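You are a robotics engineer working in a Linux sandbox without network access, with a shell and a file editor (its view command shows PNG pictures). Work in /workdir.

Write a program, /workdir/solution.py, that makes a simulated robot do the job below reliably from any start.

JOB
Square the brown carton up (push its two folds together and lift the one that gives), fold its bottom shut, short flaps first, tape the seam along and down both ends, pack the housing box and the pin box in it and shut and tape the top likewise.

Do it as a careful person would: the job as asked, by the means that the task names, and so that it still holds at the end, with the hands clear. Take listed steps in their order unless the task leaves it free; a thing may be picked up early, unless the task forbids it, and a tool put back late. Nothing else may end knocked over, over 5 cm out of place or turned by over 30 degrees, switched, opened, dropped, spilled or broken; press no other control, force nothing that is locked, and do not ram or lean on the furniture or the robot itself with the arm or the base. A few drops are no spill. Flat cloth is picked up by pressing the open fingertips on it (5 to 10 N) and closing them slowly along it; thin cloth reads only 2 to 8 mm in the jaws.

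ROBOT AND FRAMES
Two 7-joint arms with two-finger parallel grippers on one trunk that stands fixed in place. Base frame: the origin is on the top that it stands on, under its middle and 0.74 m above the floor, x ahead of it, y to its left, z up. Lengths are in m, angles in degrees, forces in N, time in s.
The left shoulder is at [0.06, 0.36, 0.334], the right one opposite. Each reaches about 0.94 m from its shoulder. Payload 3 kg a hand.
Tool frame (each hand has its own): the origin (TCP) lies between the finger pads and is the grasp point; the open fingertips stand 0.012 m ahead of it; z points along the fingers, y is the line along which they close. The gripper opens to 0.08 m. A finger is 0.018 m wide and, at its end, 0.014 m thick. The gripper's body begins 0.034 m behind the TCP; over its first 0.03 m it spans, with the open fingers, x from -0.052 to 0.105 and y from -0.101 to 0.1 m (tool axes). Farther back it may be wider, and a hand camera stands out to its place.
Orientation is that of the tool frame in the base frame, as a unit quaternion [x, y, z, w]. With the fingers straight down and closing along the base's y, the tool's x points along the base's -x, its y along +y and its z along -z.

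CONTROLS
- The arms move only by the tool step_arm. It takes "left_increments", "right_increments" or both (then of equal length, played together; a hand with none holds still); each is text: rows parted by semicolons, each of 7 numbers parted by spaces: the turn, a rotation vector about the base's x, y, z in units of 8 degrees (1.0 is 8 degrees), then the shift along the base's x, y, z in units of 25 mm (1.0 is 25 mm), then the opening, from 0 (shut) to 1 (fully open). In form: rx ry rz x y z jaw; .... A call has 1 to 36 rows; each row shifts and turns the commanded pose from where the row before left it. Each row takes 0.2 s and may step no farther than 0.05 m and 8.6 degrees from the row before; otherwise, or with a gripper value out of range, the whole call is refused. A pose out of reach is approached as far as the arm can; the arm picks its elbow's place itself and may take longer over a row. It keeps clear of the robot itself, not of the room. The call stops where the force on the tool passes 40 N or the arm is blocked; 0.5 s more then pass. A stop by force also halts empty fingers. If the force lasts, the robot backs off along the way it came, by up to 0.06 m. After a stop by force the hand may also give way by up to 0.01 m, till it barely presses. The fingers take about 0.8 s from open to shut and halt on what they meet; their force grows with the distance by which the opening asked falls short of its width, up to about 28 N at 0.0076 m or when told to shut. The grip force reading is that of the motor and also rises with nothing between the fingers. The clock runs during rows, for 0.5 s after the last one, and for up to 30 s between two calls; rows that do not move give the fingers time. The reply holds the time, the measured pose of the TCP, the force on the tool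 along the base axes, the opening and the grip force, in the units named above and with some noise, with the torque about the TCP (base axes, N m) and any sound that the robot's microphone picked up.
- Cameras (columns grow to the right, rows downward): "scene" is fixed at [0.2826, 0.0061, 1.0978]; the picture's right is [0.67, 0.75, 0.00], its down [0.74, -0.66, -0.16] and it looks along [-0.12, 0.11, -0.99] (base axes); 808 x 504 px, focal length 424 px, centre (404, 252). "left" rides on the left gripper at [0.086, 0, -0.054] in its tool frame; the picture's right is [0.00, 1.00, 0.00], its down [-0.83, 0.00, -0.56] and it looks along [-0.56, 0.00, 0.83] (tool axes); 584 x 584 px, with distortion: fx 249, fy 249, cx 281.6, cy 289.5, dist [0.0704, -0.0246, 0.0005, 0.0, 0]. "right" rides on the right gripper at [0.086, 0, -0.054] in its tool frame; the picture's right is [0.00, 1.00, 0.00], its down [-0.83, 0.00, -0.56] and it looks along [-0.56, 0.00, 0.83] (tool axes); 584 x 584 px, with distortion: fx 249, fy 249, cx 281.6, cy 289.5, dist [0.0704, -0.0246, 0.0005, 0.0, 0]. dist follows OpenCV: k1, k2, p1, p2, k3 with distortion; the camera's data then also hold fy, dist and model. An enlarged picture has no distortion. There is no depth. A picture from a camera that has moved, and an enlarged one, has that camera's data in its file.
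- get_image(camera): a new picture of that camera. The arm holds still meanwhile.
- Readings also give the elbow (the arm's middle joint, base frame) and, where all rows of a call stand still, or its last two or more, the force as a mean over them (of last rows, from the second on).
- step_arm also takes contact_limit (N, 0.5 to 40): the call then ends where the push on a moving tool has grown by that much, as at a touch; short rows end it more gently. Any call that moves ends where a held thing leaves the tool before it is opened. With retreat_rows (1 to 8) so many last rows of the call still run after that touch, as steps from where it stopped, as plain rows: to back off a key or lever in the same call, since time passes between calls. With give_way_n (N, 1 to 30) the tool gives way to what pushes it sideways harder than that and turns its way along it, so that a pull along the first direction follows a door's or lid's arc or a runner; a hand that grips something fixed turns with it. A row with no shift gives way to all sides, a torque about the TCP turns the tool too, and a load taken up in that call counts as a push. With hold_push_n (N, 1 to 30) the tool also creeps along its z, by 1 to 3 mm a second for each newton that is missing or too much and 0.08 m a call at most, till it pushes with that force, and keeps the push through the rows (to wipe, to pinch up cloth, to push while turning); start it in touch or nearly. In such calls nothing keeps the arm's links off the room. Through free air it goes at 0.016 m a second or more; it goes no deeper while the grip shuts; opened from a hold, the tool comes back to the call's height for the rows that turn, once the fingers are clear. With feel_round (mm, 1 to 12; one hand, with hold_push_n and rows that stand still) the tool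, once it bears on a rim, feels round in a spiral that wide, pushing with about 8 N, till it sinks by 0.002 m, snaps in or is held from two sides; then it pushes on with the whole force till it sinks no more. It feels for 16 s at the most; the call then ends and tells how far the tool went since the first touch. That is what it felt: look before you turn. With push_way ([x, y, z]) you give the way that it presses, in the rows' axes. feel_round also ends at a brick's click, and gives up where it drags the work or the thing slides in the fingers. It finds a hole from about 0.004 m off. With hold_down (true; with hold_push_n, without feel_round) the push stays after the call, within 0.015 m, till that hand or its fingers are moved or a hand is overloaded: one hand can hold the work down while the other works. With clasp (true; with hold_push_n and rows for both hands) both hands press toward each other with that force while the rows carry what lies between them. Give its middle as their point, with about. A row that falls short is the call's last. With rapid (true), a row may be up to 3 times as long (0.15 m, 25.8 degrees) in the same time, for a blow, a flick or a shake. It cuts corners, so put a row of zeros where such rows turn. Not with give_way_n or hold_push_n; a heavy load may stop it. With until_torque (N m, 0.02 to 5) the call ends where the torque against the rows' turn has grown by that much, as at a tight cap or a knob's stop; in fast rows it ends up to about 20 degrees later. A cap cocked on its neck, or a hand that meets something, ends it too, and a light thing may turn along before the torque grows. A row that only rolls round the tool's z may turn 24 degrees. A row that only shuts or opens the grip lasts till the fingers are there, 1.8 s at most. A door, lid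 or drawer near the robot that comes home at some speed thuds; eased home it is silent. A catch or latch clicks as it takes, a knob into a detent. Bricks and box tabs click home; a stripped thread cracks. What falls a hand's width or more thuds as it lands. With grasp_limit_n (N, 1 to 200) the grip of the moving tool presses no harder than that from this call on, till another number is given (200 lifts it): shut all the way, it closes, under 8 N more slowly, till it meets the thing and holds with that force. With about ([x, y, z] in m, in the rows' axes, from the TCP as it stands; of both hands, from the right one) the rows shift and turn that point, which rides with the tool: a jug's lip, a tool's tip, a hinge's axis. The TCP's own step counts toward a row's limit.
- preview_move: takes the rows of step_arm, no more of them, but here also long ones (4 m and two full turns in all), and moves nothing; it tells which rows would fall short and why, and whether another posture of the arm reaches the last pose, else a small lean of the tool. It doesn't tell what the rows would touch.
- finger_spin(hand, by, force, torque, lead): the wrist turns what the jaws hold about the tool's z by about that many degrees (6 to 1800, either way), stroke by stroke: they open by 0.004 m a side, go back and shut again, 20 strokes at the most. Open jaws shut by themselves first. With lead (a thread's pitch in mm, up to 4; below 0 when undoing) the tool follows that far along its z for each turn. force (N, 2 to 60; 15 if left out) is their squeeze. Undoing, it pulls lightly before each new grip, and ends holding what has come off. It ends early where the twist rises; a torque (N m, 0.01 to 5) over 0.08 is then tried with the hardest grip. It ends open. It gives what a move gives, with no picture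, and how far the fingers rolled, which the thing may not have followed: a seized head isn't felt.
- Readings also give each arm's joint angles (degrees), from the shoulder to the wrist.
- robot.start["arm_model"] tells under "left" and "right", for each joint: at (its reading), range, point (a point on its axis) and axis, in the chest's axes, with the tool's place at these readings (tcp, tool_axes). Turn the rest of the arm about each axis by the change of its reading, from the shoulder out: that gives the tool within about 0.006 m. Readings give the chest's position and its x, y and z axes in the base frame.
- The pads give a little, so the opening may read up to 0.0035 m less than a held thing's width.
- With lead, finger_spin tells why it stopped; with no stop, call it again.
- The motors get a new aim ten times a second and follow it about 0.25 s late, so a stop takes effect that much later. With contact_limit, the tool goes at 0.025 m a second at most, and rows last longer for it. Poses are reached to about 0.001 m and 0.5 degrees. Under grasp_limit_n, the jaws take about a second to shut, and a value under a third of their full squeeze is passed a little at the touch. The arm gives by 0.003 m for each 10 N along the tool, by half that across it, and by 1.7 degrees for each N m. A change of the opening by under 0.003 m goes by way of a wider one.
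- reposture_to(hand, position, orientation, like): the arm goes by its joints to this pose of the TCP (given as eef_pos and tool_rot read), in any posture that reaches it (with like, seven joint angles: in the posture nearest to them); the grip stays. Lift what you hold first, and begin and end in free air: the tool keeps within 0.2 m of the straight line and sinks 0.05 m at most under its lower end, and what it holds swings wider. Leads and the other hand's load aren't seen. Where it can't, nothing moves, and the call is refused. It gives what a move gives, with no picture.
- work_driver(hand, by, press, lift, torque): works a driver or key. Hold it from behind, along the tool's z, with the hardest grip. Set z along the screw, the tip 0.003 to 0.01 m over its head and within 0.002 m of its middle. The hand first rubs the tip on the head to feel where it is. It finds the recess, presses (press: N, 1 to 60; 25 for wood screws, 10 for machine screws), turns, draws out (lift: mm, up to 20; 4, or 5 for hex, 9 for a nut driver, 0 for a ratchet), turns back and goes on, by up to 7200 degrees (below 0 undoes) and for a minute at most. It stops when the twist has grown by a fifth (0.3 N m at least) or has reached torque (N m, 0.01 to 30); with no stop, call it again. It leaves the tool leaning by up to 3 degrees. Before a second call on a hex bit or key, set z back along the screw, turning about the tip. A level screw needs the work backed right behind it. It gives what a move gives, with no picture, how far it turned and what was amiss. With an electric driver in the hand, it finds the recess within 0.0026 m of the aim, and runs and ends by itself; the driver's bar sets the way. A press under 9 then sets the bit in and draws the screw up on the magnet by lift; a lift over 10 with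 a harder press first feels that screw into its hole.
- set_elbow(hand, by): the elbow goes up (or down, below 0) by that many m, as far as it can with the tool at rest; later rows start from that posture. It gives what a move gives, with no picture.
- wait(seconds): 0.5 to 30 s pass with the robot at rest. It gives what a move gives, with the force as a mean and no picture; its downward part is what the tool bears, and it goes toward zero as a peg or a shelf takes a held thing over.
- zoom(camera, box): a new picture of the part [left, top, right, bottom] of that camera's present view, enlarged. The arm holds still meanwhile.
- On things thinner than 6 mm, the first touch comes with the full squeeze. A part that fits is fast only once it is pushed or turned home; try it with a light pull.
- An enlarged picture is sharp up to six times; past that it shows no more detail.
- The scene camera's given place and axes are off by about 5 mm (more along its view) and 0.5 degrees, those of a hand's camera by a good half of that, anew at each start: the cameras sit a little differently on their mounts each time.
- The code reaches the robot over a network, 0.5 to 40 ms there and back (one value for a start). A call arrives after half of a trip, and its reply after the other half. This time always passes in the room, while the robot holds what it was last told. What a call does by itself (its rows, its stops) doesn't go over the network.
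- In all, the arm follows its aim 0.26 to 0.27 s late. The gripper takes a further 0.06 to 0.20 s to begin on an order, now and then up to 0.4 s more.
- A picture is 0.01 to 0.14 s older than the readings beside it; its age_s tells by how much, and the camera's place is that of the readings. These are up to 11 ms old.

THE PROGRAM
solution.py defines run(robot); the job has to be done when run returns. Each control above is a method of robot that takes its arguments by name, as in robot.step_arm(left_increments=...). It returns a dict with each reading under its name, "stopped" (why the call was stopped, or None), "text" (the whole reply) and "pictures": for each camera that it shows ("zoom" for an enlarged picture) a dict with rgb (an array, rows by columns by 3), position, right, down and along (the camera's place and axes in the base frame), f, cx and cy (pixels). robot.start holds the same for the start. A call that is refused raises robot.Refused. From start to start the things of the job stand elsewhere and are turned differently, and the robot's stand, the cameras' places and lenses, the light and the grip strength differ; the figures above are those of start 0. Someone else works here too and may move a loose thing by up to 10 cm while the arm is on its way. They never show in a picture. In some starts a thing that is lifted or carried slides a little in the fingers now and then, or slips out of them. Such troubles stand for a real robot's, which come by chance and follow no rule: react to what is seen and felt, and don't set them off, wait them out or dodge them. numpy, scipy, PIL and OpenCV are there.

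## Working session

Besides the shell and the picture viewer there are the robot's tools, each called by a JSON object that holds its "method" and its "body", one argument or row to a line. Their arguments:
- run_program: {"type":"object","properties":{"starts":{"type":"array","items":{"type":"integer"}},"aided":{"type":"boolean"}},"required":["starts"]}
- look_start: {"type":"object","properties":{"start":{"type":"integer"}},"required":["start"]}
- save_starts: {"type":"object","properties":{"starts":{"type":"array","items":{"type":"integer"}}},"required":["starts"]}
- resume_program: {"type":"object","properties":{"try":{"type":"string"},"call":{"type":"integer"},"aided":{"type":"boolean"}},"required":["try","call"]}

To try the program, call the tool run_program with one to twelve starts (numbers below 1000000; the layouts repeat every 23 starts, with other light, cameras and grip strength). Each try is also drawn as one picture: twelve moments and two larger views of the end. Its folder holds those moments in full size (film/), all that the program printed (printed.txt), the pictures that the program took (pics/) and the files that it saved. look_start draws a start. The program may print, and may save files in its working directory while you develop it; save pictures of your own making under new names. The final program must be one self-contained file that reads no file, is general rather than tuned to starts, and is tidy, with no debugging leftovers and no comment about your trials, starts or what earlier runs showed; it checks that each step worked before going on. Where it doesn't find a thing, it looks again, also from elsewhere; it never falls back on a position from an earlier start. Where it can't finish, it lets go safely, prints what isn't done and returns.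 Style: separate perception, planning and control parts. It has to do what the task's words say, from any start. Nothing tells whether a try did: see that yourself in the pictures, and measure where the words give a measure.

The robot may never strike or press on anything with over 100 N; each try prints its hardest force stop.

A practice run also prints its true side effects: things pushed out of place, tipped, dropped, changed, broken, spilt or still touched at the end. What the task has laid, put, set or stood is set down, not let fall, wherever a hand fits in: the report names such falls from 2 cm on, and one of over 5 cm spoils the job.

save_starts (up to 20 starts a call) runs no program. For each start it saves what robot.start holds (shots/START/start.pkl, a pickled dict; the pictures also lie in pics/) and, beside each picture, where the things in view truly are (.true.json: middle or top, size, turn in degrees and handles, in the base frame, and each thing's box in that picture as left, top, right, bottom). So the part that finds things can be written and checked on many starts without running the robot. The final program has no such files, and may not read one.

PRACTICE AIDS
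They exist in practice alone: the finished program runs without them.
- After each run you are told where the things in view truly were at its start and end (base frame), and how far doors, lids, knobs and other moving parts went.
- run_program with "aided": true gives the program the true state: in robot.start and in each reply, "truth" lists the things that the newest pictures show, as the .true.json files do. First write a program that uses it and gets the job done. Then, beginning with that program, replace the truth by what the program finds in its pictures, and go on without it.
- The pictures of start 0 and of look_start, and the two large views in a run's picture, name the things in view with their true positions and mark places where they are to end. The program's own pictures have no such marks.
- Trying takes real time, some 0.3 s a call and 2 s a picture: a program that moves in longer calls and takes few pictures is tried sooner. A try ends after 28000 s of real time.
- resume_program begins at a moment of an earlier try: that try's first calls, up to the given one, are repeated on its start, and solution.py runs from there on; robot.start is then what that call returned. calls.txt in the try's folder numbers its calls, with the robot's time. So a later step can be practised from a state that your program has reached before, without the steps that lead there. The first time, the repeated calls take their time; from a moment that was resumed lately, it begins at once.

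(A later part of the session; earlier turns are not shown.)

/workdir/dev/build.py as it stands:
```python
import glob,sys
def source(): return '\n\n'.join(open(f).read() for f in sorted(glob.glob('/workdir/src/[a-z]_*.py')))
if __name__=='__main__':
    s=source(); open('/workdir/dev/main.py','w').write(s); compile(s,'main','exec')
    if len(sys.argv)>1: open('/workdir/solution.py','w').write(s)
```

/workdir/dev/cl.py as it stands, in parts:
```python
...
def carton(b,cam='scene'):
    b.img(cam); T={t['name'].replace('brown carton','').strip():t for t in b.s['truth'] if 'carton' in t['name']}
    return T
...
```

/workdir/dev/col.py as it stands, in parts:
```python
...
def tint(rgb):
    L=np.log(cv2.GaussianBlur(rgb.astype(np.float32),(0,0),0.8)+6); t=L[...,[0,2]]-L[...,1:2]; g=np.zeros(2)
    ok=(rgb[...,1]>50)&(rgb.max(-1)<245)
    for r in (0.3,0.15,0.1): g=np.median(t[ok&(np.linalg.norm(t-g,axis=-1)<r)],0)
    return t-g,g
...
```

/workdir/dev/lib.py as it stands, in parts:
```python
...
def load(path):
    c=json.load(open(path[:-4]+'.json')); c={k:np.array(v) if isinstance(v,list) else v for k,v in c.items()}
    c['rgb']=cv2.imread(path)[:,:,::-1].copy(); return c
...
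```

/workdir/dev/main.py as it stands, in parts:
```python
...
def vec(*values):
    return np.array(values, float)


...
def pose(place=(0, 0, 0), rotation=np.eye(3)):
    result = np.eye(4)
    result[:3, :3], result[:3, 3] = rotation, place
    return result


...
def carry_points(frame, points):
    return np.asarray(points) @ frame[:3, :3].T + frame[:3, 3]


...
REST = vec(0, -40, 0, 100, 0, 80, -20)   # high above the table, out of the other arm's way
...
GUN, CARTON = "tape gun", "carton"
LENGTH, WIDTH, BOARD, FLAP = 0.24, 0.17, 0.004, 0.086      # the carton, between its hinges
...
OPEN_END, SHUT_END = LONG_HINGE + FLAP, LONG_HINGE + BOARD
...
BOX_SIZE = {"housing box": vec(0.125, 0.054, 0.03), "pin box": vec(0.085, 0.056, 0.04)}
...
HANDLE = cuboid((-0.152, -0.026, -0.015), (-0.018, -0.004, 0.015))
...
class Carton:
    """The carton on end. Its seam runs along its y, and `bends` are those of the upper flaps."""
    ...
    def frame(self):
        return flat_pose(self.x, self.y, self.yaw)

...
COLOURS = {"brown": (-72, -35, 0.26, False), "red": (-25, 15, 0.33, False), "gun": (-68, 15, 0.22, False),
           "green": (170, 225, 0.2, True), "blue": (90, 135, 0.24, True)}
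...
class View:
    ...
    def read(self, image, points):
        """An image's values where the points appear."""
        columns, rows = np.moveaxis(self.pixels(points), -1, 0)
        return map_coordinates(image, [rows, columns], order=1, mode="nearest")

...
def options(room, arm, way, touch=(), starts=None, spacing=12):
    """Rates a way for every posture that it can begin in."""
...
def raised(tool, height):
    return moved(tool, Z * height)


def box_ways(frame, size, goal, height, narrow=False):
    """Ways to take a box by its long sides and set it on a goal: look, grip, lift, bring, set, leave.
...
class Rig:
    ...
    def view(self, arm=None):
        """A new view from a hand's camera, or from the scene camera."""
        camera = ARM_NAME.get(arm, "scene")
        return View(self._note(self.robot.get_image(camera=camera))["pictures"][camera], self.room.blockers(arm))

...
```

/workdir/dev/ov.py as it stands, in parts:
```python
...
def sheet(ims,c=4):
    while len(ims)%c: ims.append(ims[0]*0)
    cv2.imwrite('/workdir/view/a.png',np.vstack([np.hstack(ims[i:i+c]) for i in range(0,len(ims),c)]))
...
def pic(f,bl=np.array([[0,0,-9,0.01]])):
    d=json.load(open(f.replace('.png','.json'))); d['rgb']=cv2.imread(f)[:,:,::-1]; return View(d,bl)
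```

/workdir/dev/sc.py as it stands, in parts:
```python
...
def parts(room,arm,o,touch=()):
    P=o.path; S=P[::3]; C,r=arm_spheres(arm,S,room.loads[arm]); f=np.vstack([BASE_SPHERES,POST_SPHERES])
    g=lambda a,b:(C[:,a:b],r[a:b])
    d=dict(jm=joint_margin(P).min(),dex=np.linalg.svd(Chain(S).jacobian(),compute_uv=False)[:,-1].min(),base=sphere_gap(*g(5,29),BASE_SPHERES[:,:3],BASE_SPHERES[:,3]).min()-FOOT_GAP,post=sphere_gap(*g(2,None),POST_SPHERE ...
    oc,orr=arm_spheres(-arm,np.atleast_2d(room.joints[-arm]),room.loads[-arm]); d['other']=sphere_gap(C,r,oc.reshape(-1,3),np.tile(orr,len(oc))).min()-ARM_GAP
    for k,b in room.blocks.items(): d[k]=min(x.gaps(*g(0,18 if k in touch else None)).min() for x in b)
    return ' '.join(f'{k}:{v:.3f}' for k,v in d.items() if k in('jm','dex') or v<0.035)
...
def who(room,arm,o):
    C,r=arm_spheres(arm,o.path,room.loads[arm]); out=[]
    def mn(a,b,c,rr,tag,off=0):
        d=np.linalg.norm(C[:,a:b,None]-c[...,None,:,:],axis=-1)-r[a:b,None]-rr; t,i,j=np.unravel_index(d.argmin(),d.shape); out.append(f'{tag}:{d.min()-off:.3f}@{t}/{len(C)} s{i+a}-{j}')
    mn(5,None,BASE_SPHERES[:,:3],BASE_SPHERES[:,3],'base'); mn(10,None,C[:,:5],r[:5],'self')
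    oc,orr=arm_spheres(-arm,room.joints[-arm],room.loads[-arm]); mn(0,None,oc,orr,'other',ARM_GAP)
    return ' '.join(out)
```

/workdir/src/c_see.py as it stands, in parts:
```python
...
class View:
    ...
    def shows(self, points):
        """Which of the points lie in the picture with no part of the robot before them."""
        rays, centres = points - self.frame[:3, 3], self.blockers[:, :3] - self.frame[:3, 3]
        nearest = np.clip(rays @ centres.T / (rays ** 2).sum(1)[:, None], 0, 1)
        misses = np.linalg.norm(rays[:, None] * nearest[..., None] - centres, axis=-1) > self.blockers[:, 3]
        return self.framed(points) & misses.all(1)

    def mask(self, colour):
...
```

{"method": "resume_program", "body": {
  "try": "070_start0",
  "call": 329,
  "aided": true
}}

```text
start 0: the program ran to its end; ended at 867 s after 75 calls; force stops 0; side effects: none; picture: runs/074_start0/film.png
truly, at the start (base frame, m): housing box middle [0.196, -0.172, 0.015], turned -57.0 degrees; brown carton inside top [0.16, 0.165, 0.089], turned 90.0 degrees; pin box middle [0.043, -0.122, 0.02], turned -80.0 degrees; brown carton back bottom flap middle [0.209, 0.335, 0.012], turned to 0.0 degrees (shut 90.0, open 0.0)
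truly, at the end (base frame, m): brown carton middle [0.124, 0.009, 0.052], turned 90.0 degrees; housing box middle [0.22, 0.007, 0.019], turned 1.0 degrees; pin box middle [0.188, 0.008, 0.054], turned -180.0 degrees; brown carton back top flap middle [0.298, 0.014, 0.146], turned to -1.5 degrees (shut 90.0, open 0.0); brown carton front top flap middle [0.124, 0.009, 0.146], turned to 0.5 degrees (shut 90.0, open 0.0); brown carton left top flap middle [0.211, -0.11, 0.142], turned to -0.3 degrees (shut 90.0, open 0.0); brown carton right top flap middle [0.21, 0.134, 0.142], turned to -0.0 degrees (shut 90.0, open 0.0); brown carton back wall middle [0.297, 0.014, 0.052], turned to 91.6 degrees (shut 90.0, open 0.0); brown carton left wall middle [0.211, -0.11, 0.052], turned to 88.4 degrees (shut 90.0, open 0.0); brown carton right wall middle [0.21, 0.134, 0.052], turned to 88.4 degrees (shut 90.0, open 0.0); brown carton left bottom flap middle [0.21, -0.067, 0.01], turned to 96.3 degrees (shut 90.0, open 0.0); brown carton back bottom flap middle [0.254, 0.014, 0.002], turned to 90.5 degrees (shut 90.0, open 0.0); brown carton front bottom flap middle [0.167, 0.01, 0.002], turned to 90.5 degrees (shut 90.0, open 0.0); brown carton right bottom flap middle [0.211, 0.091, 0.011], turned to 97.6 degrees (shut 90.0, open 0.0)
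truly, parts that move: brown carton back bottom flap turns from 90 (shut) to 0 (open) degrees: 0 at the start, 0 to 90.7 on the way, 90.5 at the end; brown carton front bottom flap turns from 90 (shut) to 0 (open) degrees: 90.6 at the start, 90.5 to 90.6 on the way, 90.5 at the end; brown carton left bottom flap turns from 90 (shut) to 0 (open) degrees: 103.5 at the start, 96.3 to 103.5 on the way, 96.3 at the end; brown carton right bottom flap turns from 90 (shut) to 0 (open) degrees: 103.4 at the start, 96.9 to 103.4 on the way, 97.6 at the end; brown carton back wall turns from 90 (shut) to 0 (open) degrees: 91.6 at the start, 91.6 to 91.6 on the way, 91.6 at the end; brown carton left wall turns from 90 (shut) to 0 (open) degrees: 88.4 at the start, 88.4 to 88.4 on the way, 88.4 at the end; brown carton right wall turns from 90 (shut) to 0 (open) degrees: 88.4 at the start, 88.4 to 88.4 on the way, 88.4 at the end; brown carton front top flap turns from 90 (shut) to 0 (open) degrees: 0.5 at the start, 0.5 to 0.5 on the way, 0.5 at the end
== 10 turn the carton upright call 329 t 704
   [332|pic1] fit_carton [0.193, 0.029, 0.437, -1.261, 90.002, 90.0, 89.785, 90.021] a0.88 v1.00 | :[0.276, 0.028, 0.137],91.0 fB:91 inside:[0.189, 0.027, 0.181],91.0 kB:91 kW:92 lB:104 lW:88 rB:103 rW:88
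   [341|pic2] fit_carton [0.2, 0.002, 0.536, -1.325, 89.993, 90.0, 89.541, 90.086] a0.88 v1.00 | :[0.283, 0.001, 0.137],91.0 fB:91 inside:[0.197, 0.0, 0.181],91.0 kB:91 kW:92 lB:103 lW:88 rB:103 rW:88
   [342] plan left 0.44 [9, 15, -3, 166, 69, 86, -176]
   [342] plan right 0.43 [-2, 15, 7, 165, 68, 84, -174]
   [361|pic3] fit_carton [0.21, -0.004, -0.735, 1.504, 1.796, 1.417, 2.093, 0.665] a0.93 v1.00 | :[0.121, -0.002, 0.052],89.0 fB:91 fT:0 inside:[0.208, -0.003, 0.008],89.0 kB:91 kT:1 kW:92 lB:100 lT:0 lW:88 rB:100 rT:-0 rW:88
== 11 pack the boxes call 361 t 770
   [363|pic4] fit_carton [0.211, -0.004, -0.635, 1.445, 2.127, 1.383, 2.527, 0.603] a0.90 v1.00 | :[0.121, -0.002, 0.052],89.0 fB:91 fT:0 inside:[0.208, -0.003, 0.008],89.0 kB:91 kT:1 kW:92 lB:100 lT:0 lW:88 rB:100 rT:-0 rW:88
   [365] plan left 0.10 [48, 33, 30, 103, -21, 49, -92]
   [368|pic5] find_box [0.252, -0.27, 180.444] a1.00 v1.00 | housingbox:[0.25, -0.267, 0.015],-179.0
   [368] plan left 0.04 [47, 33, 32, 104, -23, 49, -91]
   [368] plan left 0.04 [47, 33, 32, 104, -23, 49, -91]
   [381|pic6] fit_carton [0.213, 0.01, 0.247, 1.566, 1.84, 1.686, 2.775, 0.529] a0.94 v1.00 | :[0.121, 0.009, 0.052],90.0 fB:90 fT:0 inside:[0.208, 0.009, 0.008],90.0 kB:90 kT:1 kW:92 lB:96 lT:-0 lW:88 rB:98 rT:-0 rW:88
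   [384] plan left 0.37 [33, 77, 79, 70, -74, 85, -79]
   [388|pic7] find_box [0.268, -0.36, 180.044] a1.00 v1.00 | pinbox:[0.266, -0.359, 0.02],-180.0
   [388] plan left 0.37 [34, 74, 75, 70, -70, 82, -80]
   [388] plan left 0.37 [34, 74, 75, 70, -70, 82, -80]
   [404|pic8] fit_carton [0.217, 0.01, -0.048, 1.641, 2.341, 1.866, 2.373, 0.13] a0.94 v1.00 | :[0.124, 0.009, 0.052],90.0 fB:90 fT:0 kB:90 kT:-2 kW:92 lB:96 lT:-0 lW:88 rB:98 rT:-0 rW:88
== reached 12 call 404 t 867
```

```bash
cd /workdir; python3 dev/sheet.py 074 -c 4 -h 380; grep -n "" runs/074_start0/calls.txt | sed -n 366,404p | cut -c1-150
```

```text
['/workdir/runs/074_start0'] 8
366:366 779.2 s reposture_to
367:367 781.7 s reposture_to
368:368 781.7 s get_image
369:369 783.8 s step_arm
370:370 786.3 s step_arm
371:371 789.2 s step_arm
372:372 797.0 s step_arm
373:373 803.1 s step_arm
374:374 805.1 s step_arm
375:375 806.9 s step_arm
376:376 810.0 s step_arm
377:377 811.7 s reposture_to
378:378 813.5 s reposture_to
379:379 815.9 s reposture_to
380:380 817.5 s reposture_to
381:381 817.5 s get_image
382:382 819.5 s reposture_to
383:383 821.9 s reposture_to
384:384 823.5 s step_arm
385:385 825.6 s reposture_to
386:386 827.4 s reposture_to
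387:387 829.1 s reposture_to
388:388 829.1 s get_image
389:389 831.2 s step_arm
390:390 833.9 s step_arm
391:391 836.1 s step_arm
392:392 843.8 s step_arm
393:393 847.5 s step_arm
394:394 850.2 s step_arm
395:395 851.7 s step_arm
396:396 854.6 s step_arm
397:397 856.3 s reposture_to
398:398 857.9 s reposture_to
399:399 859.9 s reposture_to
400:400 861.8 s reposture_to
401:401 863.7 s reposture_to
402:402 865.5 s reposture_to
403:403 867.2 s reposture_to
404:404 867.2 s get_image
```

View /workdir/view/a.png

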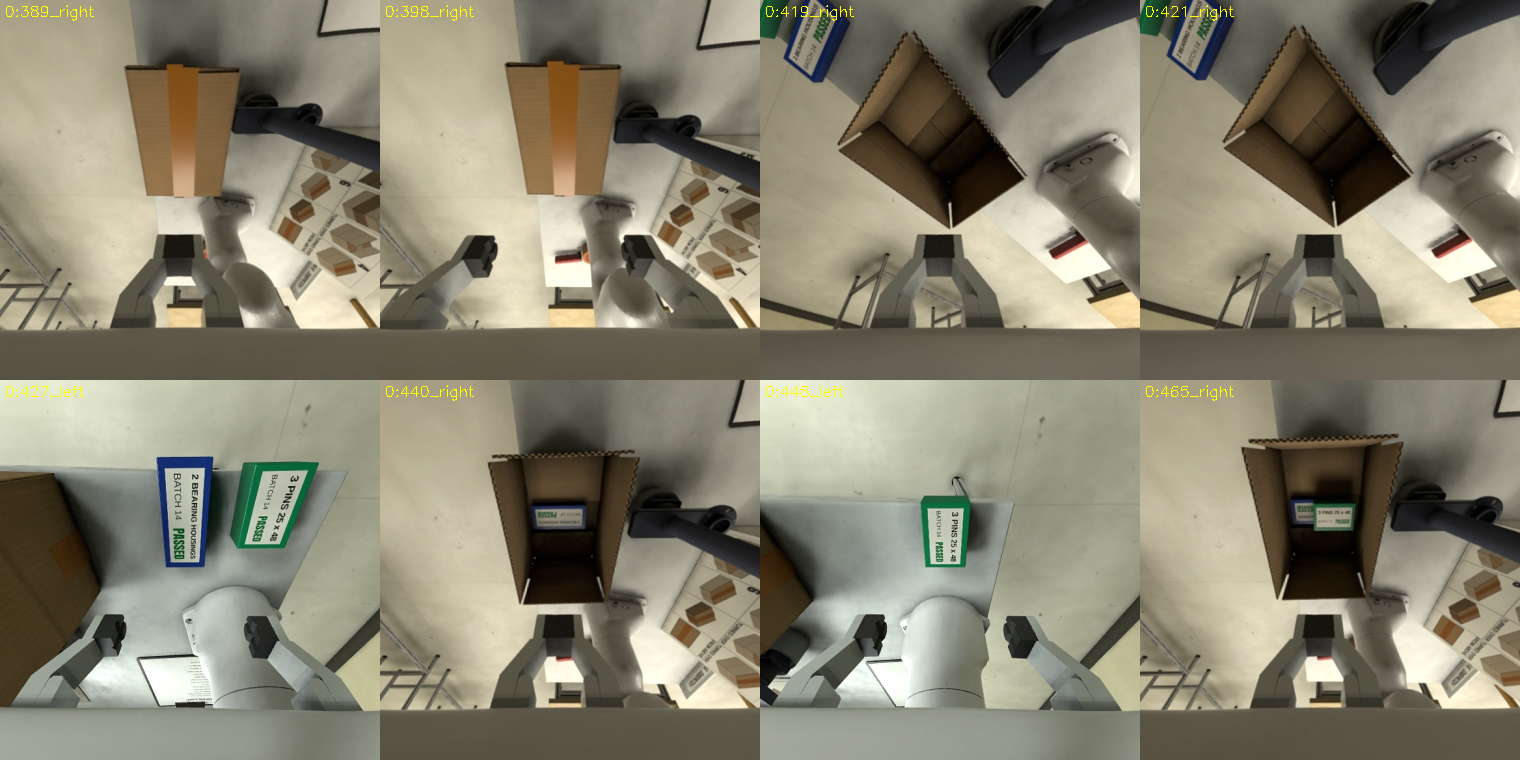

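```bash
cd /workdir; cat dev/sc.py; cat > /tmp/t.py <<'E'
import sys; sys.path.insert(0,'/workdir/dev')
from sc import *
import pickle
k,n,job=pickle.load(open('/workdir/runs/074_start0/state_11.pkl','rb'))
room=job.room; room.joints[-1]=REST; c=job.carton
print(c)
for name in BOX_SIZE:
  size=BOX_SIZE[name]
  for way in box_ways(job.bench.frames[name],size,raised(c.frame,0.008),c.middle+OPEN_END+0.015,True):
    o=options(room,1,way,(name,'table',CARTON))[:1]
    for x in o: print(name,way[1][:3,0].round(1),way[4][:3,0].round(1),round(x.score,2),x.path[0].round(),parts(room,1,x,(name,'table',CARTON)),who(room,1,x))
E
python3 /tmp/t.py
```

```text
from main import *
import time,sys
np.set_printoptions(precision=4,suppress=True,linewidth=200)
LF={2:(0.529,-0.25,-90),3:(0.559,-0.073,-87),4:(0.537,-0.137,-85),5:(0.523,-0.193,-91),10:(0.498,-0.187,-78),11:(0.471,-0.053,-87),12:(0.566,-0.134,-90),13:(0.453,-0.284,-93),15:(0.49,-0.091,-76)}
def leaf(k):
    x,y,yaw=LF[k]; return [Block.around(flat_pose(x,y,yaw+90)@pose((-0.0965,0,0),turn(Y,28)),cuboid((0,-0.21,0),(0.03,0.21,0.3)))]
def mkroom(side,boxes=True):
    r=Room({1:REST,-1:REST})
    if side<0: r.blocks.update({k:leaf(k) for k in (10,11,13,15)})
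    if boxes: r.blocks.update(h=[Block.around(flat_pose(0.215,-side*0.295,0),box_shape(BOX_SIZE['housing box'])[0])],p=[Block.around(flat_pose(0.215,-side*0.385,0),box_shape(BOX_SIZE['pin box'])[0])])
    return r
def say(o): return 'none' if not o else f"{o[0].score:.2f} n{sum(x.score>0.5 for x in o)} {o[0].path[0].round().astype(int).tolist()}->{o[0].path[-1].round().astype(int).tolist()}"
def parts(room,arm,o,touch=()):
    P=o.path; S=P[::3]; C,r=arm_spheres(arm,S,room.loads[arm]); f=np.vstack([BASE_SPHERES,POST_SPHERES])
    g=lambda a,b:(C[:,a:b],r[a:b])
    d=dict(jm=joint_margin(P).min(),dex=np.linalg.svd(Chain(S).jacobian(),compute_uv=False)[:,-1].min(),base=sphere_gap(*g(5,29),BASE_SPHERES[:,:3],BASE_SPHERES[:,3]).min()-FOOT_GAP,post=sphere_gap(*g(2,None),POST_SPHERES[:,:3],POST_SPHERES[:,3]).min(),self=sphere_gap(*g(10,None),*g(0,5)).min(),fold=sphere_gap(*g(18,None),*g(7,12)).min(),tab=(C[:,:18,2]-r[:18]).min(),htab=(C[:,18:26,2]-r[18:26]).min())
    oc,orr=arm_spheres(-arm,np.atleast_2d(room.joints[-arm]),room.loads[-arm]); d['other']=sphere_gap(C,r,oc.reshape(-1,3),np.tile(orr,len(oc))).min()-ARM_GAP
    for k,b in room.blocks.items(): d[k]=min(x.gaps(*g(0,18 if k in touch else None)).min() for x in b)
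    return ' '.join(f'{k}:{v:.3f}' for k,v in d.items() if k in('jm','dex') or v<0.035)
def best(room,arm,way,touch=(),**kw):
    o=options(room,arm,way,touch,**kw); return say(o)+(' '+parts(room,arm,o[0],touch) if o else '')

import json
def layout(s):
    T={}
    for c in('scene','left','right'):
        for x in json.load(open(f'/workdir/shots/{s}/pics/000_{c}.true.json'))['things']: T[x['name']]=x
    return T
def fr(t): return flat_pose(*t['centre'][:2],t['yaw'])

def who(room,arm,o):
    C,r=arm_spheres(arm,o.path,room.loads[arm]); out=[]
    def mn(a,b,c,rr,tag,off=0):
        d=np.linalg.norm(C[:,a:b,None]-c[...,None,:,:],axis=-1)-r[a:b,None]-rr; t,i,j=np.unravel_index(d.argmin(),d.shape); out.append(f'{tag}:{d.min()-off:.3f}@{t}/{len(C)} s{i+a}-{j}')
    mn(5,None,BASE_SPHERES[:,:3],BASE_SPHERES[:,3],'base'); mn(10,None,C[:,:5],r[:5],'self')
    oc,orr=arm_spheres(-arm,room.joints[-arm],room.loads[-arm]); mn(0,None,oc,orr,'other',ARM_GAP)
    return ' '.join(out)
Carton(x=np.float64(0.20967991022486565), y=np.float64(-0.0037554811811065353), yaw=np.float64(-0.7349954460461057), middle=0.05600000000000001, shear=np.float64(1.5042618028617176), bends={'+y': np.float64(1.7956612222260468), '-y': np.float64(1.4170657022441153), '+x': np.float64(2.0926921727829586), '-x': np.float64(0.6649764542309053)})
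housing box [1. 0. 0.] [ 1. -0.  0.] 0.09 [ 28.  45.  55. 102. -43.  57. -80.] jm:16.356 dex:0.040 base:0.029 other:0.031 pin box:0.003 carton:0.003 base:0.045@18/133 s22-0 self:0.085@95/133 s11-0 other:0.031@44/133 s25-0
housing box [1. 0. 0.] [-1.  0.  0.] 0.1 [ 38.  37.  42. 103. -31.  52. -86.] jm:18.400 dex:0.053 base:0.029 other:0.023 pin box:0.003 carton:0.002 base:0.045@18/171 s22-0 self:0.132@147/171 s10-0 other:0.023@3/171 s12-0
housing box [-1.  0.  0.] [ 1. -0.  0.] -7.28 [ 26.  48.  56.  98. -45.  60.  97.] jm:-116.482 dex:0.033 base:0.028 post:0.023 other:0.025 pin box:0.003 carton:-0.007 base:0.044@18/171 s23-0 self:0.120@152/171 s13-0 other:0.025@51/171 s23-0
housing box [-1.  0.  0.] [-1.  0.  0.] 0.1 [ 34.  40.  44.  99. -33.  54.  91.] jm:18.227 dex:0.033 base:0.028 other:0.031 pin box:0.003 carton:0.007 base:0.044@18/133 s23-0 self:0.117@109/133 s10-0 other:0.030@44/133 s23-0
pin box [1. 0. 0.] [ 1. -0.  0.] 0.29 [ 33.  77.  79.  70. -74.  85. -79.] jm:12.273 dex:0.087 other:0.014 housing box:0.009 carton:0.011 base:0.055@21/145 s25-1 self:0.072@126/145 s10-0 other:0.014@30/145 s12-0
pin box [1. 0. 0.] [-1.  0.  0.] 0.14 [ 33.  77.  79.  70. -74.  85. -79.] jm:2.281 dex:0.087 other:0.014 housing box:0.009 carton:0.002 base:0.055@21/171 s25-1 self:0.090@131/171 s10-0 other:0.014@30/171 s12-0
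pin box [-1.  0.  0.] [ 1. -0.  0.] -6.61 [-141.  -62. -123.   71.  -51.   73.   96.] jm:-105.824 dex:0.034 base:-0.004 post:0.030 other:0.008 housing box:0.009 carton:0.002 base:0.012@14/171 s23-1 self:0.127@151/171 s13-1 other:0.008@30/171 s12-0
pin box [-1.  0.  0.] [-1.  0.  0.] -0.15 [ 33.  77.  79.  69. -74.  85. 100.] jm:1.455 dex:0.086 base:-0.004 other:0.013 housing box:0.009 carton:0.002 base:0.012@14/144 s23-1 self:0.089@125/144 s10-0 other:0.013@53/144 s23-0
```

```bash
cd /workdir; cat > solution.py <<'E'
import sys; sys.path.insert(0,'/workdir/dev'); import drive
def run(robot): drive.run(robot,resume=(74,12),until=17,verbose=False)
E
```

```text
(no output)
```

{"method": "resume_program", "body": {
  "try": "074_start0",
  "call": 404,
  "aided": true
}}

```text
start 0: the program ran to its end; ended at 877 s after 5 calls; force stops 0; side effects: none; picture: runs/075_start0/film.png
truly, at the start (base frame, m): housing box middle [0.196, -0.172, 0.015], turned -57.0 degrees; brown carton inside top [0.16, 0.165, 0.089], turned 90.0 degrees; pin box middle [0.043, -0.122, 0.02], turned -80.0 degrees; brown carton back bottom flap middle [0.209, 0.335, 0.012], turned to 0.0 degrees (shut 90.0, open 0.0)
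truly, at the end (base frame, m): brown carton middle [0.123, -0.002, 0.052], turned 90.0 degrees; housing box middle [0.221, -0.004, 0.019], turned 0.0 degrees; pin box middle [0.188, 0.008, 0.054], turned -180.0 degrees; brown carton right top flap middle [0.211, 0.121, 0.142], turned to -0.0 degrees (shut 90.0, open 0.0); brown carton right wall middle [0.211, 0.121, 0.052], turned to 88.4 degrees (shut 90.0, open 0.0); brown carton front top flap middle [0.124, -0.002, 0.146], turned to 0.5 degrees (shut 90.0, open 0.0); brown carton back top flap middle [0.298, 0.001, 0.146], turned to -1.5 degrees (shut 90.0, open 0.0); brown carton right bottom flap middle [0.212, 0.079, 0.013], turned to 99.4 degrees (shut 90.0, open 0.0); brown carton back wall middle [0.297, 0.001, 0.052], turned to 91.6 degrees (shut 90.0, open 0.0); brown carton front bottom flap middle [0.167, -0.002, 0.002], turned to 90.6 degrees (shut 90.0, open 0.0); brown carton back bottom flap middle [0.254, 0.002, 0.002], turned to 90.5 degrees (shut 90.0, open 0.0); brown carton left top flap middle [0.21, -0.122, 0.142], turned to 0.0 degrees (shut 90.0, open 0.0); brown carton left bottom flap middle [0.209, -0.08, 0.013], turned to 99.6 degrees (shut 90.0, open 0.0); brown carton left wall middle [0.21, -0.122, 0.052], turned to 88.4 degrees (shut 90.0, open 0.0)
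truly, parts that move: brown carton back bottom flap turns from 90 (shut) to 0 (open) degrees: 0 at the start, 0 to 90.7 on the way, 90.5 at the end; brown carton front bottom flap turns from 90 (shut) to 0 (open) degrees: 90.6 at the start, 90.6 to 90.6 on the way, 90.6 at the end; brown carton left bottom flap turns from 90 (shut) to 0 (open) degrees: 103.5 at the start, 99.6 to 103.5 on the way, 99.6 at the end; brown carton right bottom flap turns from 90 (shut) to 0 (open) degrees: 103.4 at the start, 99.4 to 103.4 on the way, 99.4 at the end; brown carton back wall turns from 90 (shut) to 0 (open) degrees: 91.6 at the start, 91.6 to 91.6 on the way, 91.6 at the end; brown carton left wall turns from 90 (shut) to 0 (open) degrees: 88.4 at the start, 88.4 to 88.4 on the way, 88.4 at the end; brown carton right wall turns from 90 (shut) to 0 (open) degrees: 88.4 at the start, 88.4 to 88.4 on the way, 88.4 at the end; brown carton back top flap turns from 90 (shut) to 0 (open) degrees: -1.5 at the start, -1.5 to -1.5 on the way, -1.5 at the end
== 12 fold the top's short flaps call 404 t 867
FAILED   File "/workdir/dev/drive.py", line 69, in run
    print(f'== {i} {steps[i][0]} call {P.n} t {P.t:.0f}'); QUIET[0]=i==0; steps[i][1]() if once else job.attempt(steps[i][1])
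                                                                          ~~~~~~~~~~~^^
  File "/workdir/dev/main.py", line 1504, in fold_short_flaps
    self.fold_flap(flap)
    ~~~~~~~~~~~~~~^^^^^^
  File "/workdir/dev/main.py", line 1470, in fold_flap
    raise Trouble("the fingertips missed a flap's edge")
main.Trouble: the fingertips missed a flap's edge
```

```bash
cd /workdir; cat dev/ov.py; cat > /tmp/t.py <<'E'
import sys; sys.path.insert(0,'/workdir/dev')
from sc import *
import ov
c=Carton(0.189,0.027,1,0.1365)
for f in ('389_left','394_right','399_right'):
    v=ov.pic(f'/workdir/runs/071_start0/pics/{f}')
    if f.startswith('399'):
        rows=[[(x,y,c.top) for x in (-0.045,-0.012,0.012,0.045)] for y in np.linspace(-0.11,0.11,8)]
    else:
        e=1 if 'left' in f else -1
        rows=[[(x,e*0.124,c.top-d) for x in (-0.045,-0.012,0.012,0.045)] for d in np.arange(0.01,0.09,0.01)]
    P=carry_points(c.frame,rows)
    print(f); print(np.c_[v.read(v.tint.real,P),v.read(v.tint.imag,P),v.read(v.rgb[...,0],P)].round(2))
E
python3 /tmp/t.py
```

```text
from sc import *
import pickle
def overlay(v,colour,solids,size=420,pad=25):
    im=v.rgb[:,:,::-1].copy(); W=v.outline(solids); pts=W@np.vstack(solids); px=v.pixels(pts); ok=v.shows(pts)
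    lo=np.maximum(px.min(0)-pad,0).astype(int); hi=np.minimum(px.max(0)+pad,im.shape[1::-1]).astype(int); k=size/max(hi-lo)
    g=np.percentile(im,98); im=np.clip(im*(235/max(g,120)),0,255).astype(np.uint8)
    c=cv2.resize(im[lo[1]:hi[1],lo[0]:hi[0]],None,fx=k,fy=k,interpolation=cv2.INTER_CUBIC)
    m=cv2.resize(v.mask(colour)[lo[1]:hi[1],lo[0]:hi[0]],c.shape[1::-1],interpolation=cv2.INTER_NEAREST)
    cv2.drawContours(c,cv2.findContours(m,cv2.RETR_LIST,cv2.CHAIN_APPROX_NONE)[0],-1,(0,255,255),1)
    for p,o in zip(px,ok): cv2.circle(c,tuple(((p-lo+0.5)*k).astype(int).tolist()),2,(255,0,255) if o else (255,255,0),-1)
    out=np.zeros((size+2,size+2,3),np.uint8); out[:c.shape[0],:c.shape[1]]=c[:size+2,:size+2]; return out
def sheet(ims,c=4):
    while len(ims)%c: ims.append(ims[0]*0)
    cv2.imwrite('/workdir/view/a.png',np.vstack([np.hstack(ims[i:i+c]) for i in range(0,len(ims),c)]))
def V(s,i,run=46): return pickle.load(open(f'../runs/{run:03d}_start{s}/state_1.pkl','rb'))[2].views[i]
def loadfit(f):
    name,(rgb,fr_,focal,c,lens,bl),args,truth=pickle.load(open(f,'rb'))
    v=View(dict(rgb=rgb,position=fr_[:3,3],right=fr_[:3,0],down=fr_[:3,1],along=fr_[:3,2],f=focal[0],fy=focal[1],cx=c[0],cy=c[1],dist=lens),bl)
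    return name,v,args,truth
def pic(f,bl=np.array([[0,0,-9,0.01]])):
    d=json.load(open(f.replace('.png','.json'))); d['rgb']=cv2.imread(f)[:,:,::-1]; return View(d,bl)Traceback (most recent call last):
  File "/tmp/t.py", line 6, in <module>
    v=ov.pic(f'/workdir/runs/071_start0/pics/{f}')
  File "/workdir/dev/ov.py", line 21, in pic
    d=json.load(open(f.replace('.png','.json'))); d['rgb']=cv2.imread(f)[:,:,::-1]; return View(d,bl)
                ~~~~^^^^^^^^^^^^^^^^^^^^^^^^^^^
FileNotFoundError: [Errno 2] No such file or directory: '/workdir/runs/071_start0/pics/389_left'
```

```bash
cd /workdir; sed -i "s#pics/{f}'#pics/{f}.png'#" /tmp/t.py; python3 /tmp/t.py
```

```text
389_left
[[ 0.18  0.41  0.41  0.19 -0.29 -0.78 -0.8  -0.29 68.   80.   81.   74.  ]
 [ 0.2   0.41  0.42  0.2  -0.3  -0.81 -0.85 -0.32 78.   80.   80.   78.  ]
 [ 0.2   0.41  0.42  0.2  -0.32 -0.82 -0.86 -0.32 76.   78.   80.   75.  ]
 [ 0.21  0.42  0.41  0.21 -0.31 -0.84 -0.83 -0.31 75.   78.   81.   75.  ]
 [ 0.2   0.4   0.4   0.2  -0.31 -0.81 -0.86 -0.32 76.   77.   79.   74.  ]
 [ 0.21  0.42  0.42  0.2  -0.31 -0.83 -0.8  -0.32 76.   78.   81.   73.  ]
 [ 0.22  0.21  0.2   0.2  -0.32 -0.32 -0.32 -0.32 76.   78.   78.   75.  ]
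 [ 0.2   0.2   0.2   0.18 -0.31 -0.31 -0.3  -0.33 77.   79.   77.   74.  ]]
394_right
[[ 0.23  0.36  0.34  0.23 -0.39 -0.47 -0.5  -0.44 46.   56.   56.   44.  ]
 [ 0.22  0.36  0.38  0.24 -0.42 -0.47 -0.51 -0.44 47.   55.   54.   46.  ]
 [ 0.24  0.37  0.36  0.24 -0.42 -0.47 -0.55 -0.46 46.   55.   54.   46.  ]
 [ 0.23  0.34  0.37  0.23 -0.4  -0.42 -0.52 -0.44 47.   56.   54.   46.  ]
 [ 0.22  0.35  0.37  0.24 -0.44 -0.48 -0.56 -0.44 47.   54.   54.   46.  ]
 [ 0.22  0.33  0.34  0.22 -0.41 -0.53 -0.56 -0.45 47.   50.   51.   45.  ]
 [ 0.22  0.23  0.23  0.23 -0.45 -0.43 -0.4  -0.45 47.   49.   48.   47.  ]
 [ 0.23  0.23  0.24  0.24 -0.45 -0.43 -0.42 -0.4  46.   47.   48.   46.  ]]
399_right
[[  0.21   0.42   0.42   0.2   -0.26  -0.83  -0.86  -0.26  97.   106.   107.   102.  ]
 [  0.2    0.41   0.41   0.19  -0.29  -0.76  -0.76  -0.28  98.   110.   110.   111.  ]
 [  0.2    0.37   0.37   0.2   -0.28  -0.56  -0.55  -0.28 103.   117.   118.   109.  ]
 [  0.19   0.3    0.29   0.19  -0.28  -0.29  -0.29  -0.28 107.   129.   130.   111.  ]
 [  0.2    0.19   0.19   0.19  -0.28  -0.13  -0.12  -0.27 111.   155.   154.   117.  ]
 [  0.2    0.14   0.14   0.2   -0.28  -0.08  -0.09  -0.27 110.   171.   170.   122.  ]
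 [  0.2    0.14   0.15   0.19  -0.27  -0.09  -0.1   -0.27 108.   170.   169.   121.  ]
 [  0.19   0.18   0.19   0.18  -0.28  -0.12  -0.14  -0.24 110.   161.   160.   121.  ]]
```

```bash
cd /workdir; cat >> src/c_see.py <<'E'


def tape_share(view, carton, places, across):
    """The share of places on the carton whose colour differs from the bare board on both sides."""
    points = carry_points(carton.frame, [[vec(*place) + X * x for x in (-across, 0, across)] for place in places])
    points = points[view.shows(points.reshape(-1, 3)).reshape(-1, 3).all(1)]
    if len(points) < len(places) / 2:
        return 0.0
    tint = view.read(cv2.blur(view.tint.real, (5, 5)), points) + 1j * view.read(cv2.blur(view.tint.imag, (5, 5)), points)
    return np.mean(np.abs(tint[:, ::2] - tint[:, 1:2]).min(1) > 0.065)


def seam_taped(view, carton):
    return tape_share(view, carton, [(0, y, carton.top) for y in np.linspace(-0.105, 0.105, 15)], 0.05) > 0.9


def end_taped(view, carton, end):
    places = [(0, end * (LENGTH / 2 + BOARD), carton.top - depth) for depth in np.linspace(0.018, 0.045, 10)]
    return tape_share(view, carton, places, 0.05) > 0.75


def handle_line(view, tool):
    """The near edge of the handle in the jaws: its slope (degrees) and its depth, in the tool's frame.

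    The jaws fix the planes of the handle's sides, so its apparent width tells how near it is.
    """
    lengthwise, depths = np.arange(0.012, 0.07, 0.004), np.arange(-0.048, 0.02, 0.0002)
    points = np.array([[[(x, y, z) for z in depths] for x in lengthwise] for y in HANDLE[[0, -1], 1] - HANDLE[:, 1].mean()])
    outside = view.read(view.mask("red").astype(np.float32), carry_points(tool, points)) < 0.5
    slope, depth = np.polyfit(lengthwise, depths[np.minimum(outside.sum(-1), len(depths) - 1)].mean(0), 1)
    return np.degrees(np.arctan(slope)), depth
E
python3 dev/build.py; cat > /tmp/t.py <<'E'
import sys; sys.path.insert(0,'/workdir/dev')
from sc import *
import ov,glob
c=Carton(0.189,0.027,1,0.1365)
P=lambda f: ov.pic(f'/workdir/runs/{f}.png')
print(end_taped(P('071_start0/pics/389_left'),c,1),end_taped(P('071_start0/pics/394_right'),c,-1),seam_taped(P('071_start0/pics/399_right'),c))
mount=pose((0.086,0,-0.054),np.column_stack([(0,1,0),(-0.83,0,-0.56),(-0.56,0,0.83)]))
ims=[]
for f in ('072_start0/pics/360_left','072_start0/pics/362_left','072_start0/pics/365_left','013_start0/pics/041_left','013_start0/pics/048_left'):
    v=P(f); tool=v.frame@np.linalg.inv(mount); print(f,handle_line(v,tool))
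    im=v.rgb[:,:,::-1].copy(); cv2.drawContours(im,cv2.findContours(v.mask('red'),cv2.RETR_LIST,cv2.CHAIN_APPROX_NONE)[0],-1,(0,255,255),1); ims.append(cv2.resize(im,(400,400)))
ov.sheet(ims,3)
E
python3 /tmp/t.py
```

```text
True True True
072_start0/pics/360_left (np.float64(-4.299327352766266), np.float64(-0.009226190476190717))
072_start0/pics/362_left (np.float64(-4.827987551147886), np.float64(-0.00867476190476215))
072_start0/pics/365_left (np.float64(-4.044896906979651), np.float64(-0.00931142857142881))
013_start0/pics/041_left (np.float64(-0.8337993549991941), np.float64(-0.007591190476190726))
013_start0/pics/048_left (np.float64(-1.1253080964382958), np.float64(-0.006700952380952635))
```

View /workdir/view/a.png

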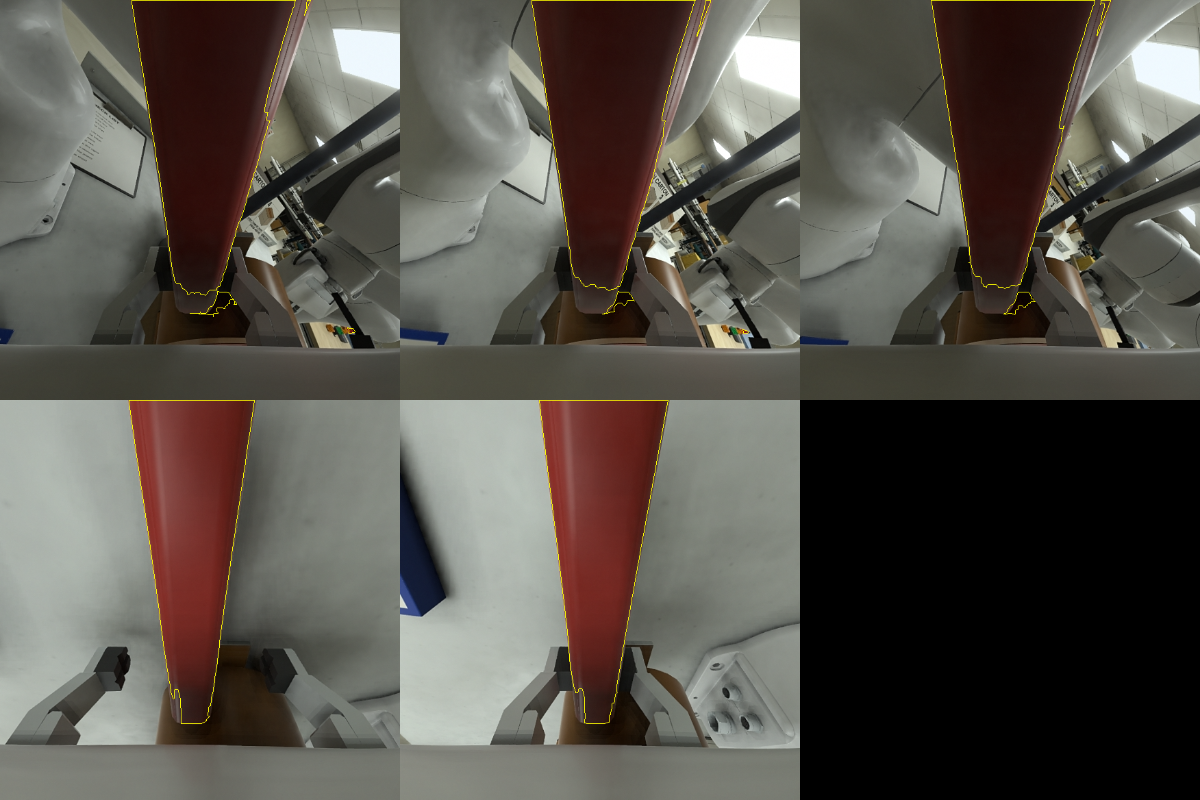

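```bash
cd /workdir; cat > /tmp/t.py <<'E'
import sys; sys.path.insert(0,'/workdir/dev')
from sc import *
import ov,glob
P=lambda f: ov.pic(f'/workdir/runs/{f}.png')
v=P('072_start0/pics/365_left')
for r,c0 in((40,410),(140,392),(240,365)):
    print(r,np.abs(v.tint[r,c0:c0+44:2]).round(2)); print(np.degrees(np.angle(v.tint[r,c0:c0+44:2])).round()); print(v.rgb[r,c0:c0+44:2,0])
mount=pose((0.086,0,-0.054),np.column_stack([(0,1,0),(-0.83,0,-0.56),(-0.56,0,0.83)]))
import main
for least in (0.2,0.12,0.08):
  main.COLOURS['red']=(-25,25,least,False)
  for f in ('072_start0/pics/360_left','072_start0/pics/362_left','072_start0/pics/365_left','013_start0/pics/041_left','013_start0/pics/048_left'):
    v=P(f); tool=v.frame@np.linalg.inv(mount); print(least,f,np.round(handle_line(v,tool),4))
E
python3 /tmp/t.py
```

```text
40 [0.52 0.48 0.43 0.37 0.31 0.24 0.19 0.17 0.19 0.25 0.22 0.23 0.3  0.36 0.35 0.19 0.1  0.06 0.02 0.01 0.01 0.01]
[-0.  0.  1.  1.  3.  7.  8.  7.  9.  7.  9.  8.  5.  0. -1.  4. 13. 14. 32. 62. 60. 73.]
[ 48  54  55  58  62  79  89  91  92  60  92  92  84  80  81 104 147 126 104 105 107 108]
140 [0.14 0.11 0.12 0.17 0.14 0.16 0.22 0.19 0.11 0.05 0.02 0.02 0.03 0.03 0.03 0.02 0.05 0.09 0.08 0.08 0.08 0.08]
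[ 13.  18.  15.   8.  15.   7.   5.   5.  15.  36.  90. 104. 102. 108. 103.  73. -72. -73. -67. -65. -68. -72.]
[ 99 113 126  67 113 104  90 101 144 164 145 152 159 166 175 194  80  90  93 105 103 112]
240 [0.51 0.54 0.44 0.33 0.24 0.18 0.13 0.14 0.14 0.15 0.15 0.14 0.13 0.14 0.03 0.   0.03 0.03 0.08 0.14 0.14 0.14]
[ -1.  -3.  -2.  -1.   0. -12. -52. -75. -79. -80. -75. -75. -77. -85. -84.   0. -93. -86. -79. -78. -80. -80.]
[ 70  60  77  85 107 114 137 134 135 136 137 137 119  50 148 207 153 210 129 137 134 131]
0.2 072_start0/pics/360_left [-1.6775 -0.0126]
0.2 072_start0/pics/362_left [-2.2293 -0.012 ]
0.2 072_start0/pics/365_left [-2.0403 -0.0119]
0.2 013_start0/pics/041_left [-1.473  -0.0079]
0.2 013_start0/pics/048_left [ 0.7162 -0.0091]
0.12 072_start0/pics/360_left [-1.6417 -0.0155]
0.12 072_start0/pics/362_left [-2.0965 -0.0149]
0.12 072_start0/pics/365_left [-0.3121 -0.0153]
0.12 013_start0/pics/041_left [-2.0148 -0.0082]
0.12 013_start0/pics/048_left [ 1.6826 -0.0112]
0.08 072_start0/pics/360_left [-4.3451 -0.0147]
0.08 072_start0/pics/362_left [-4.5282 -0.0143]
0.08 072_start0/pics/365_left [-2.2089 -0.0152]
0.08 013_start0/pics/041_left [-2.8063 -0.0082]
0.08 013_start0/pics/048_left [ 1.7746 -0.012 ]
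```

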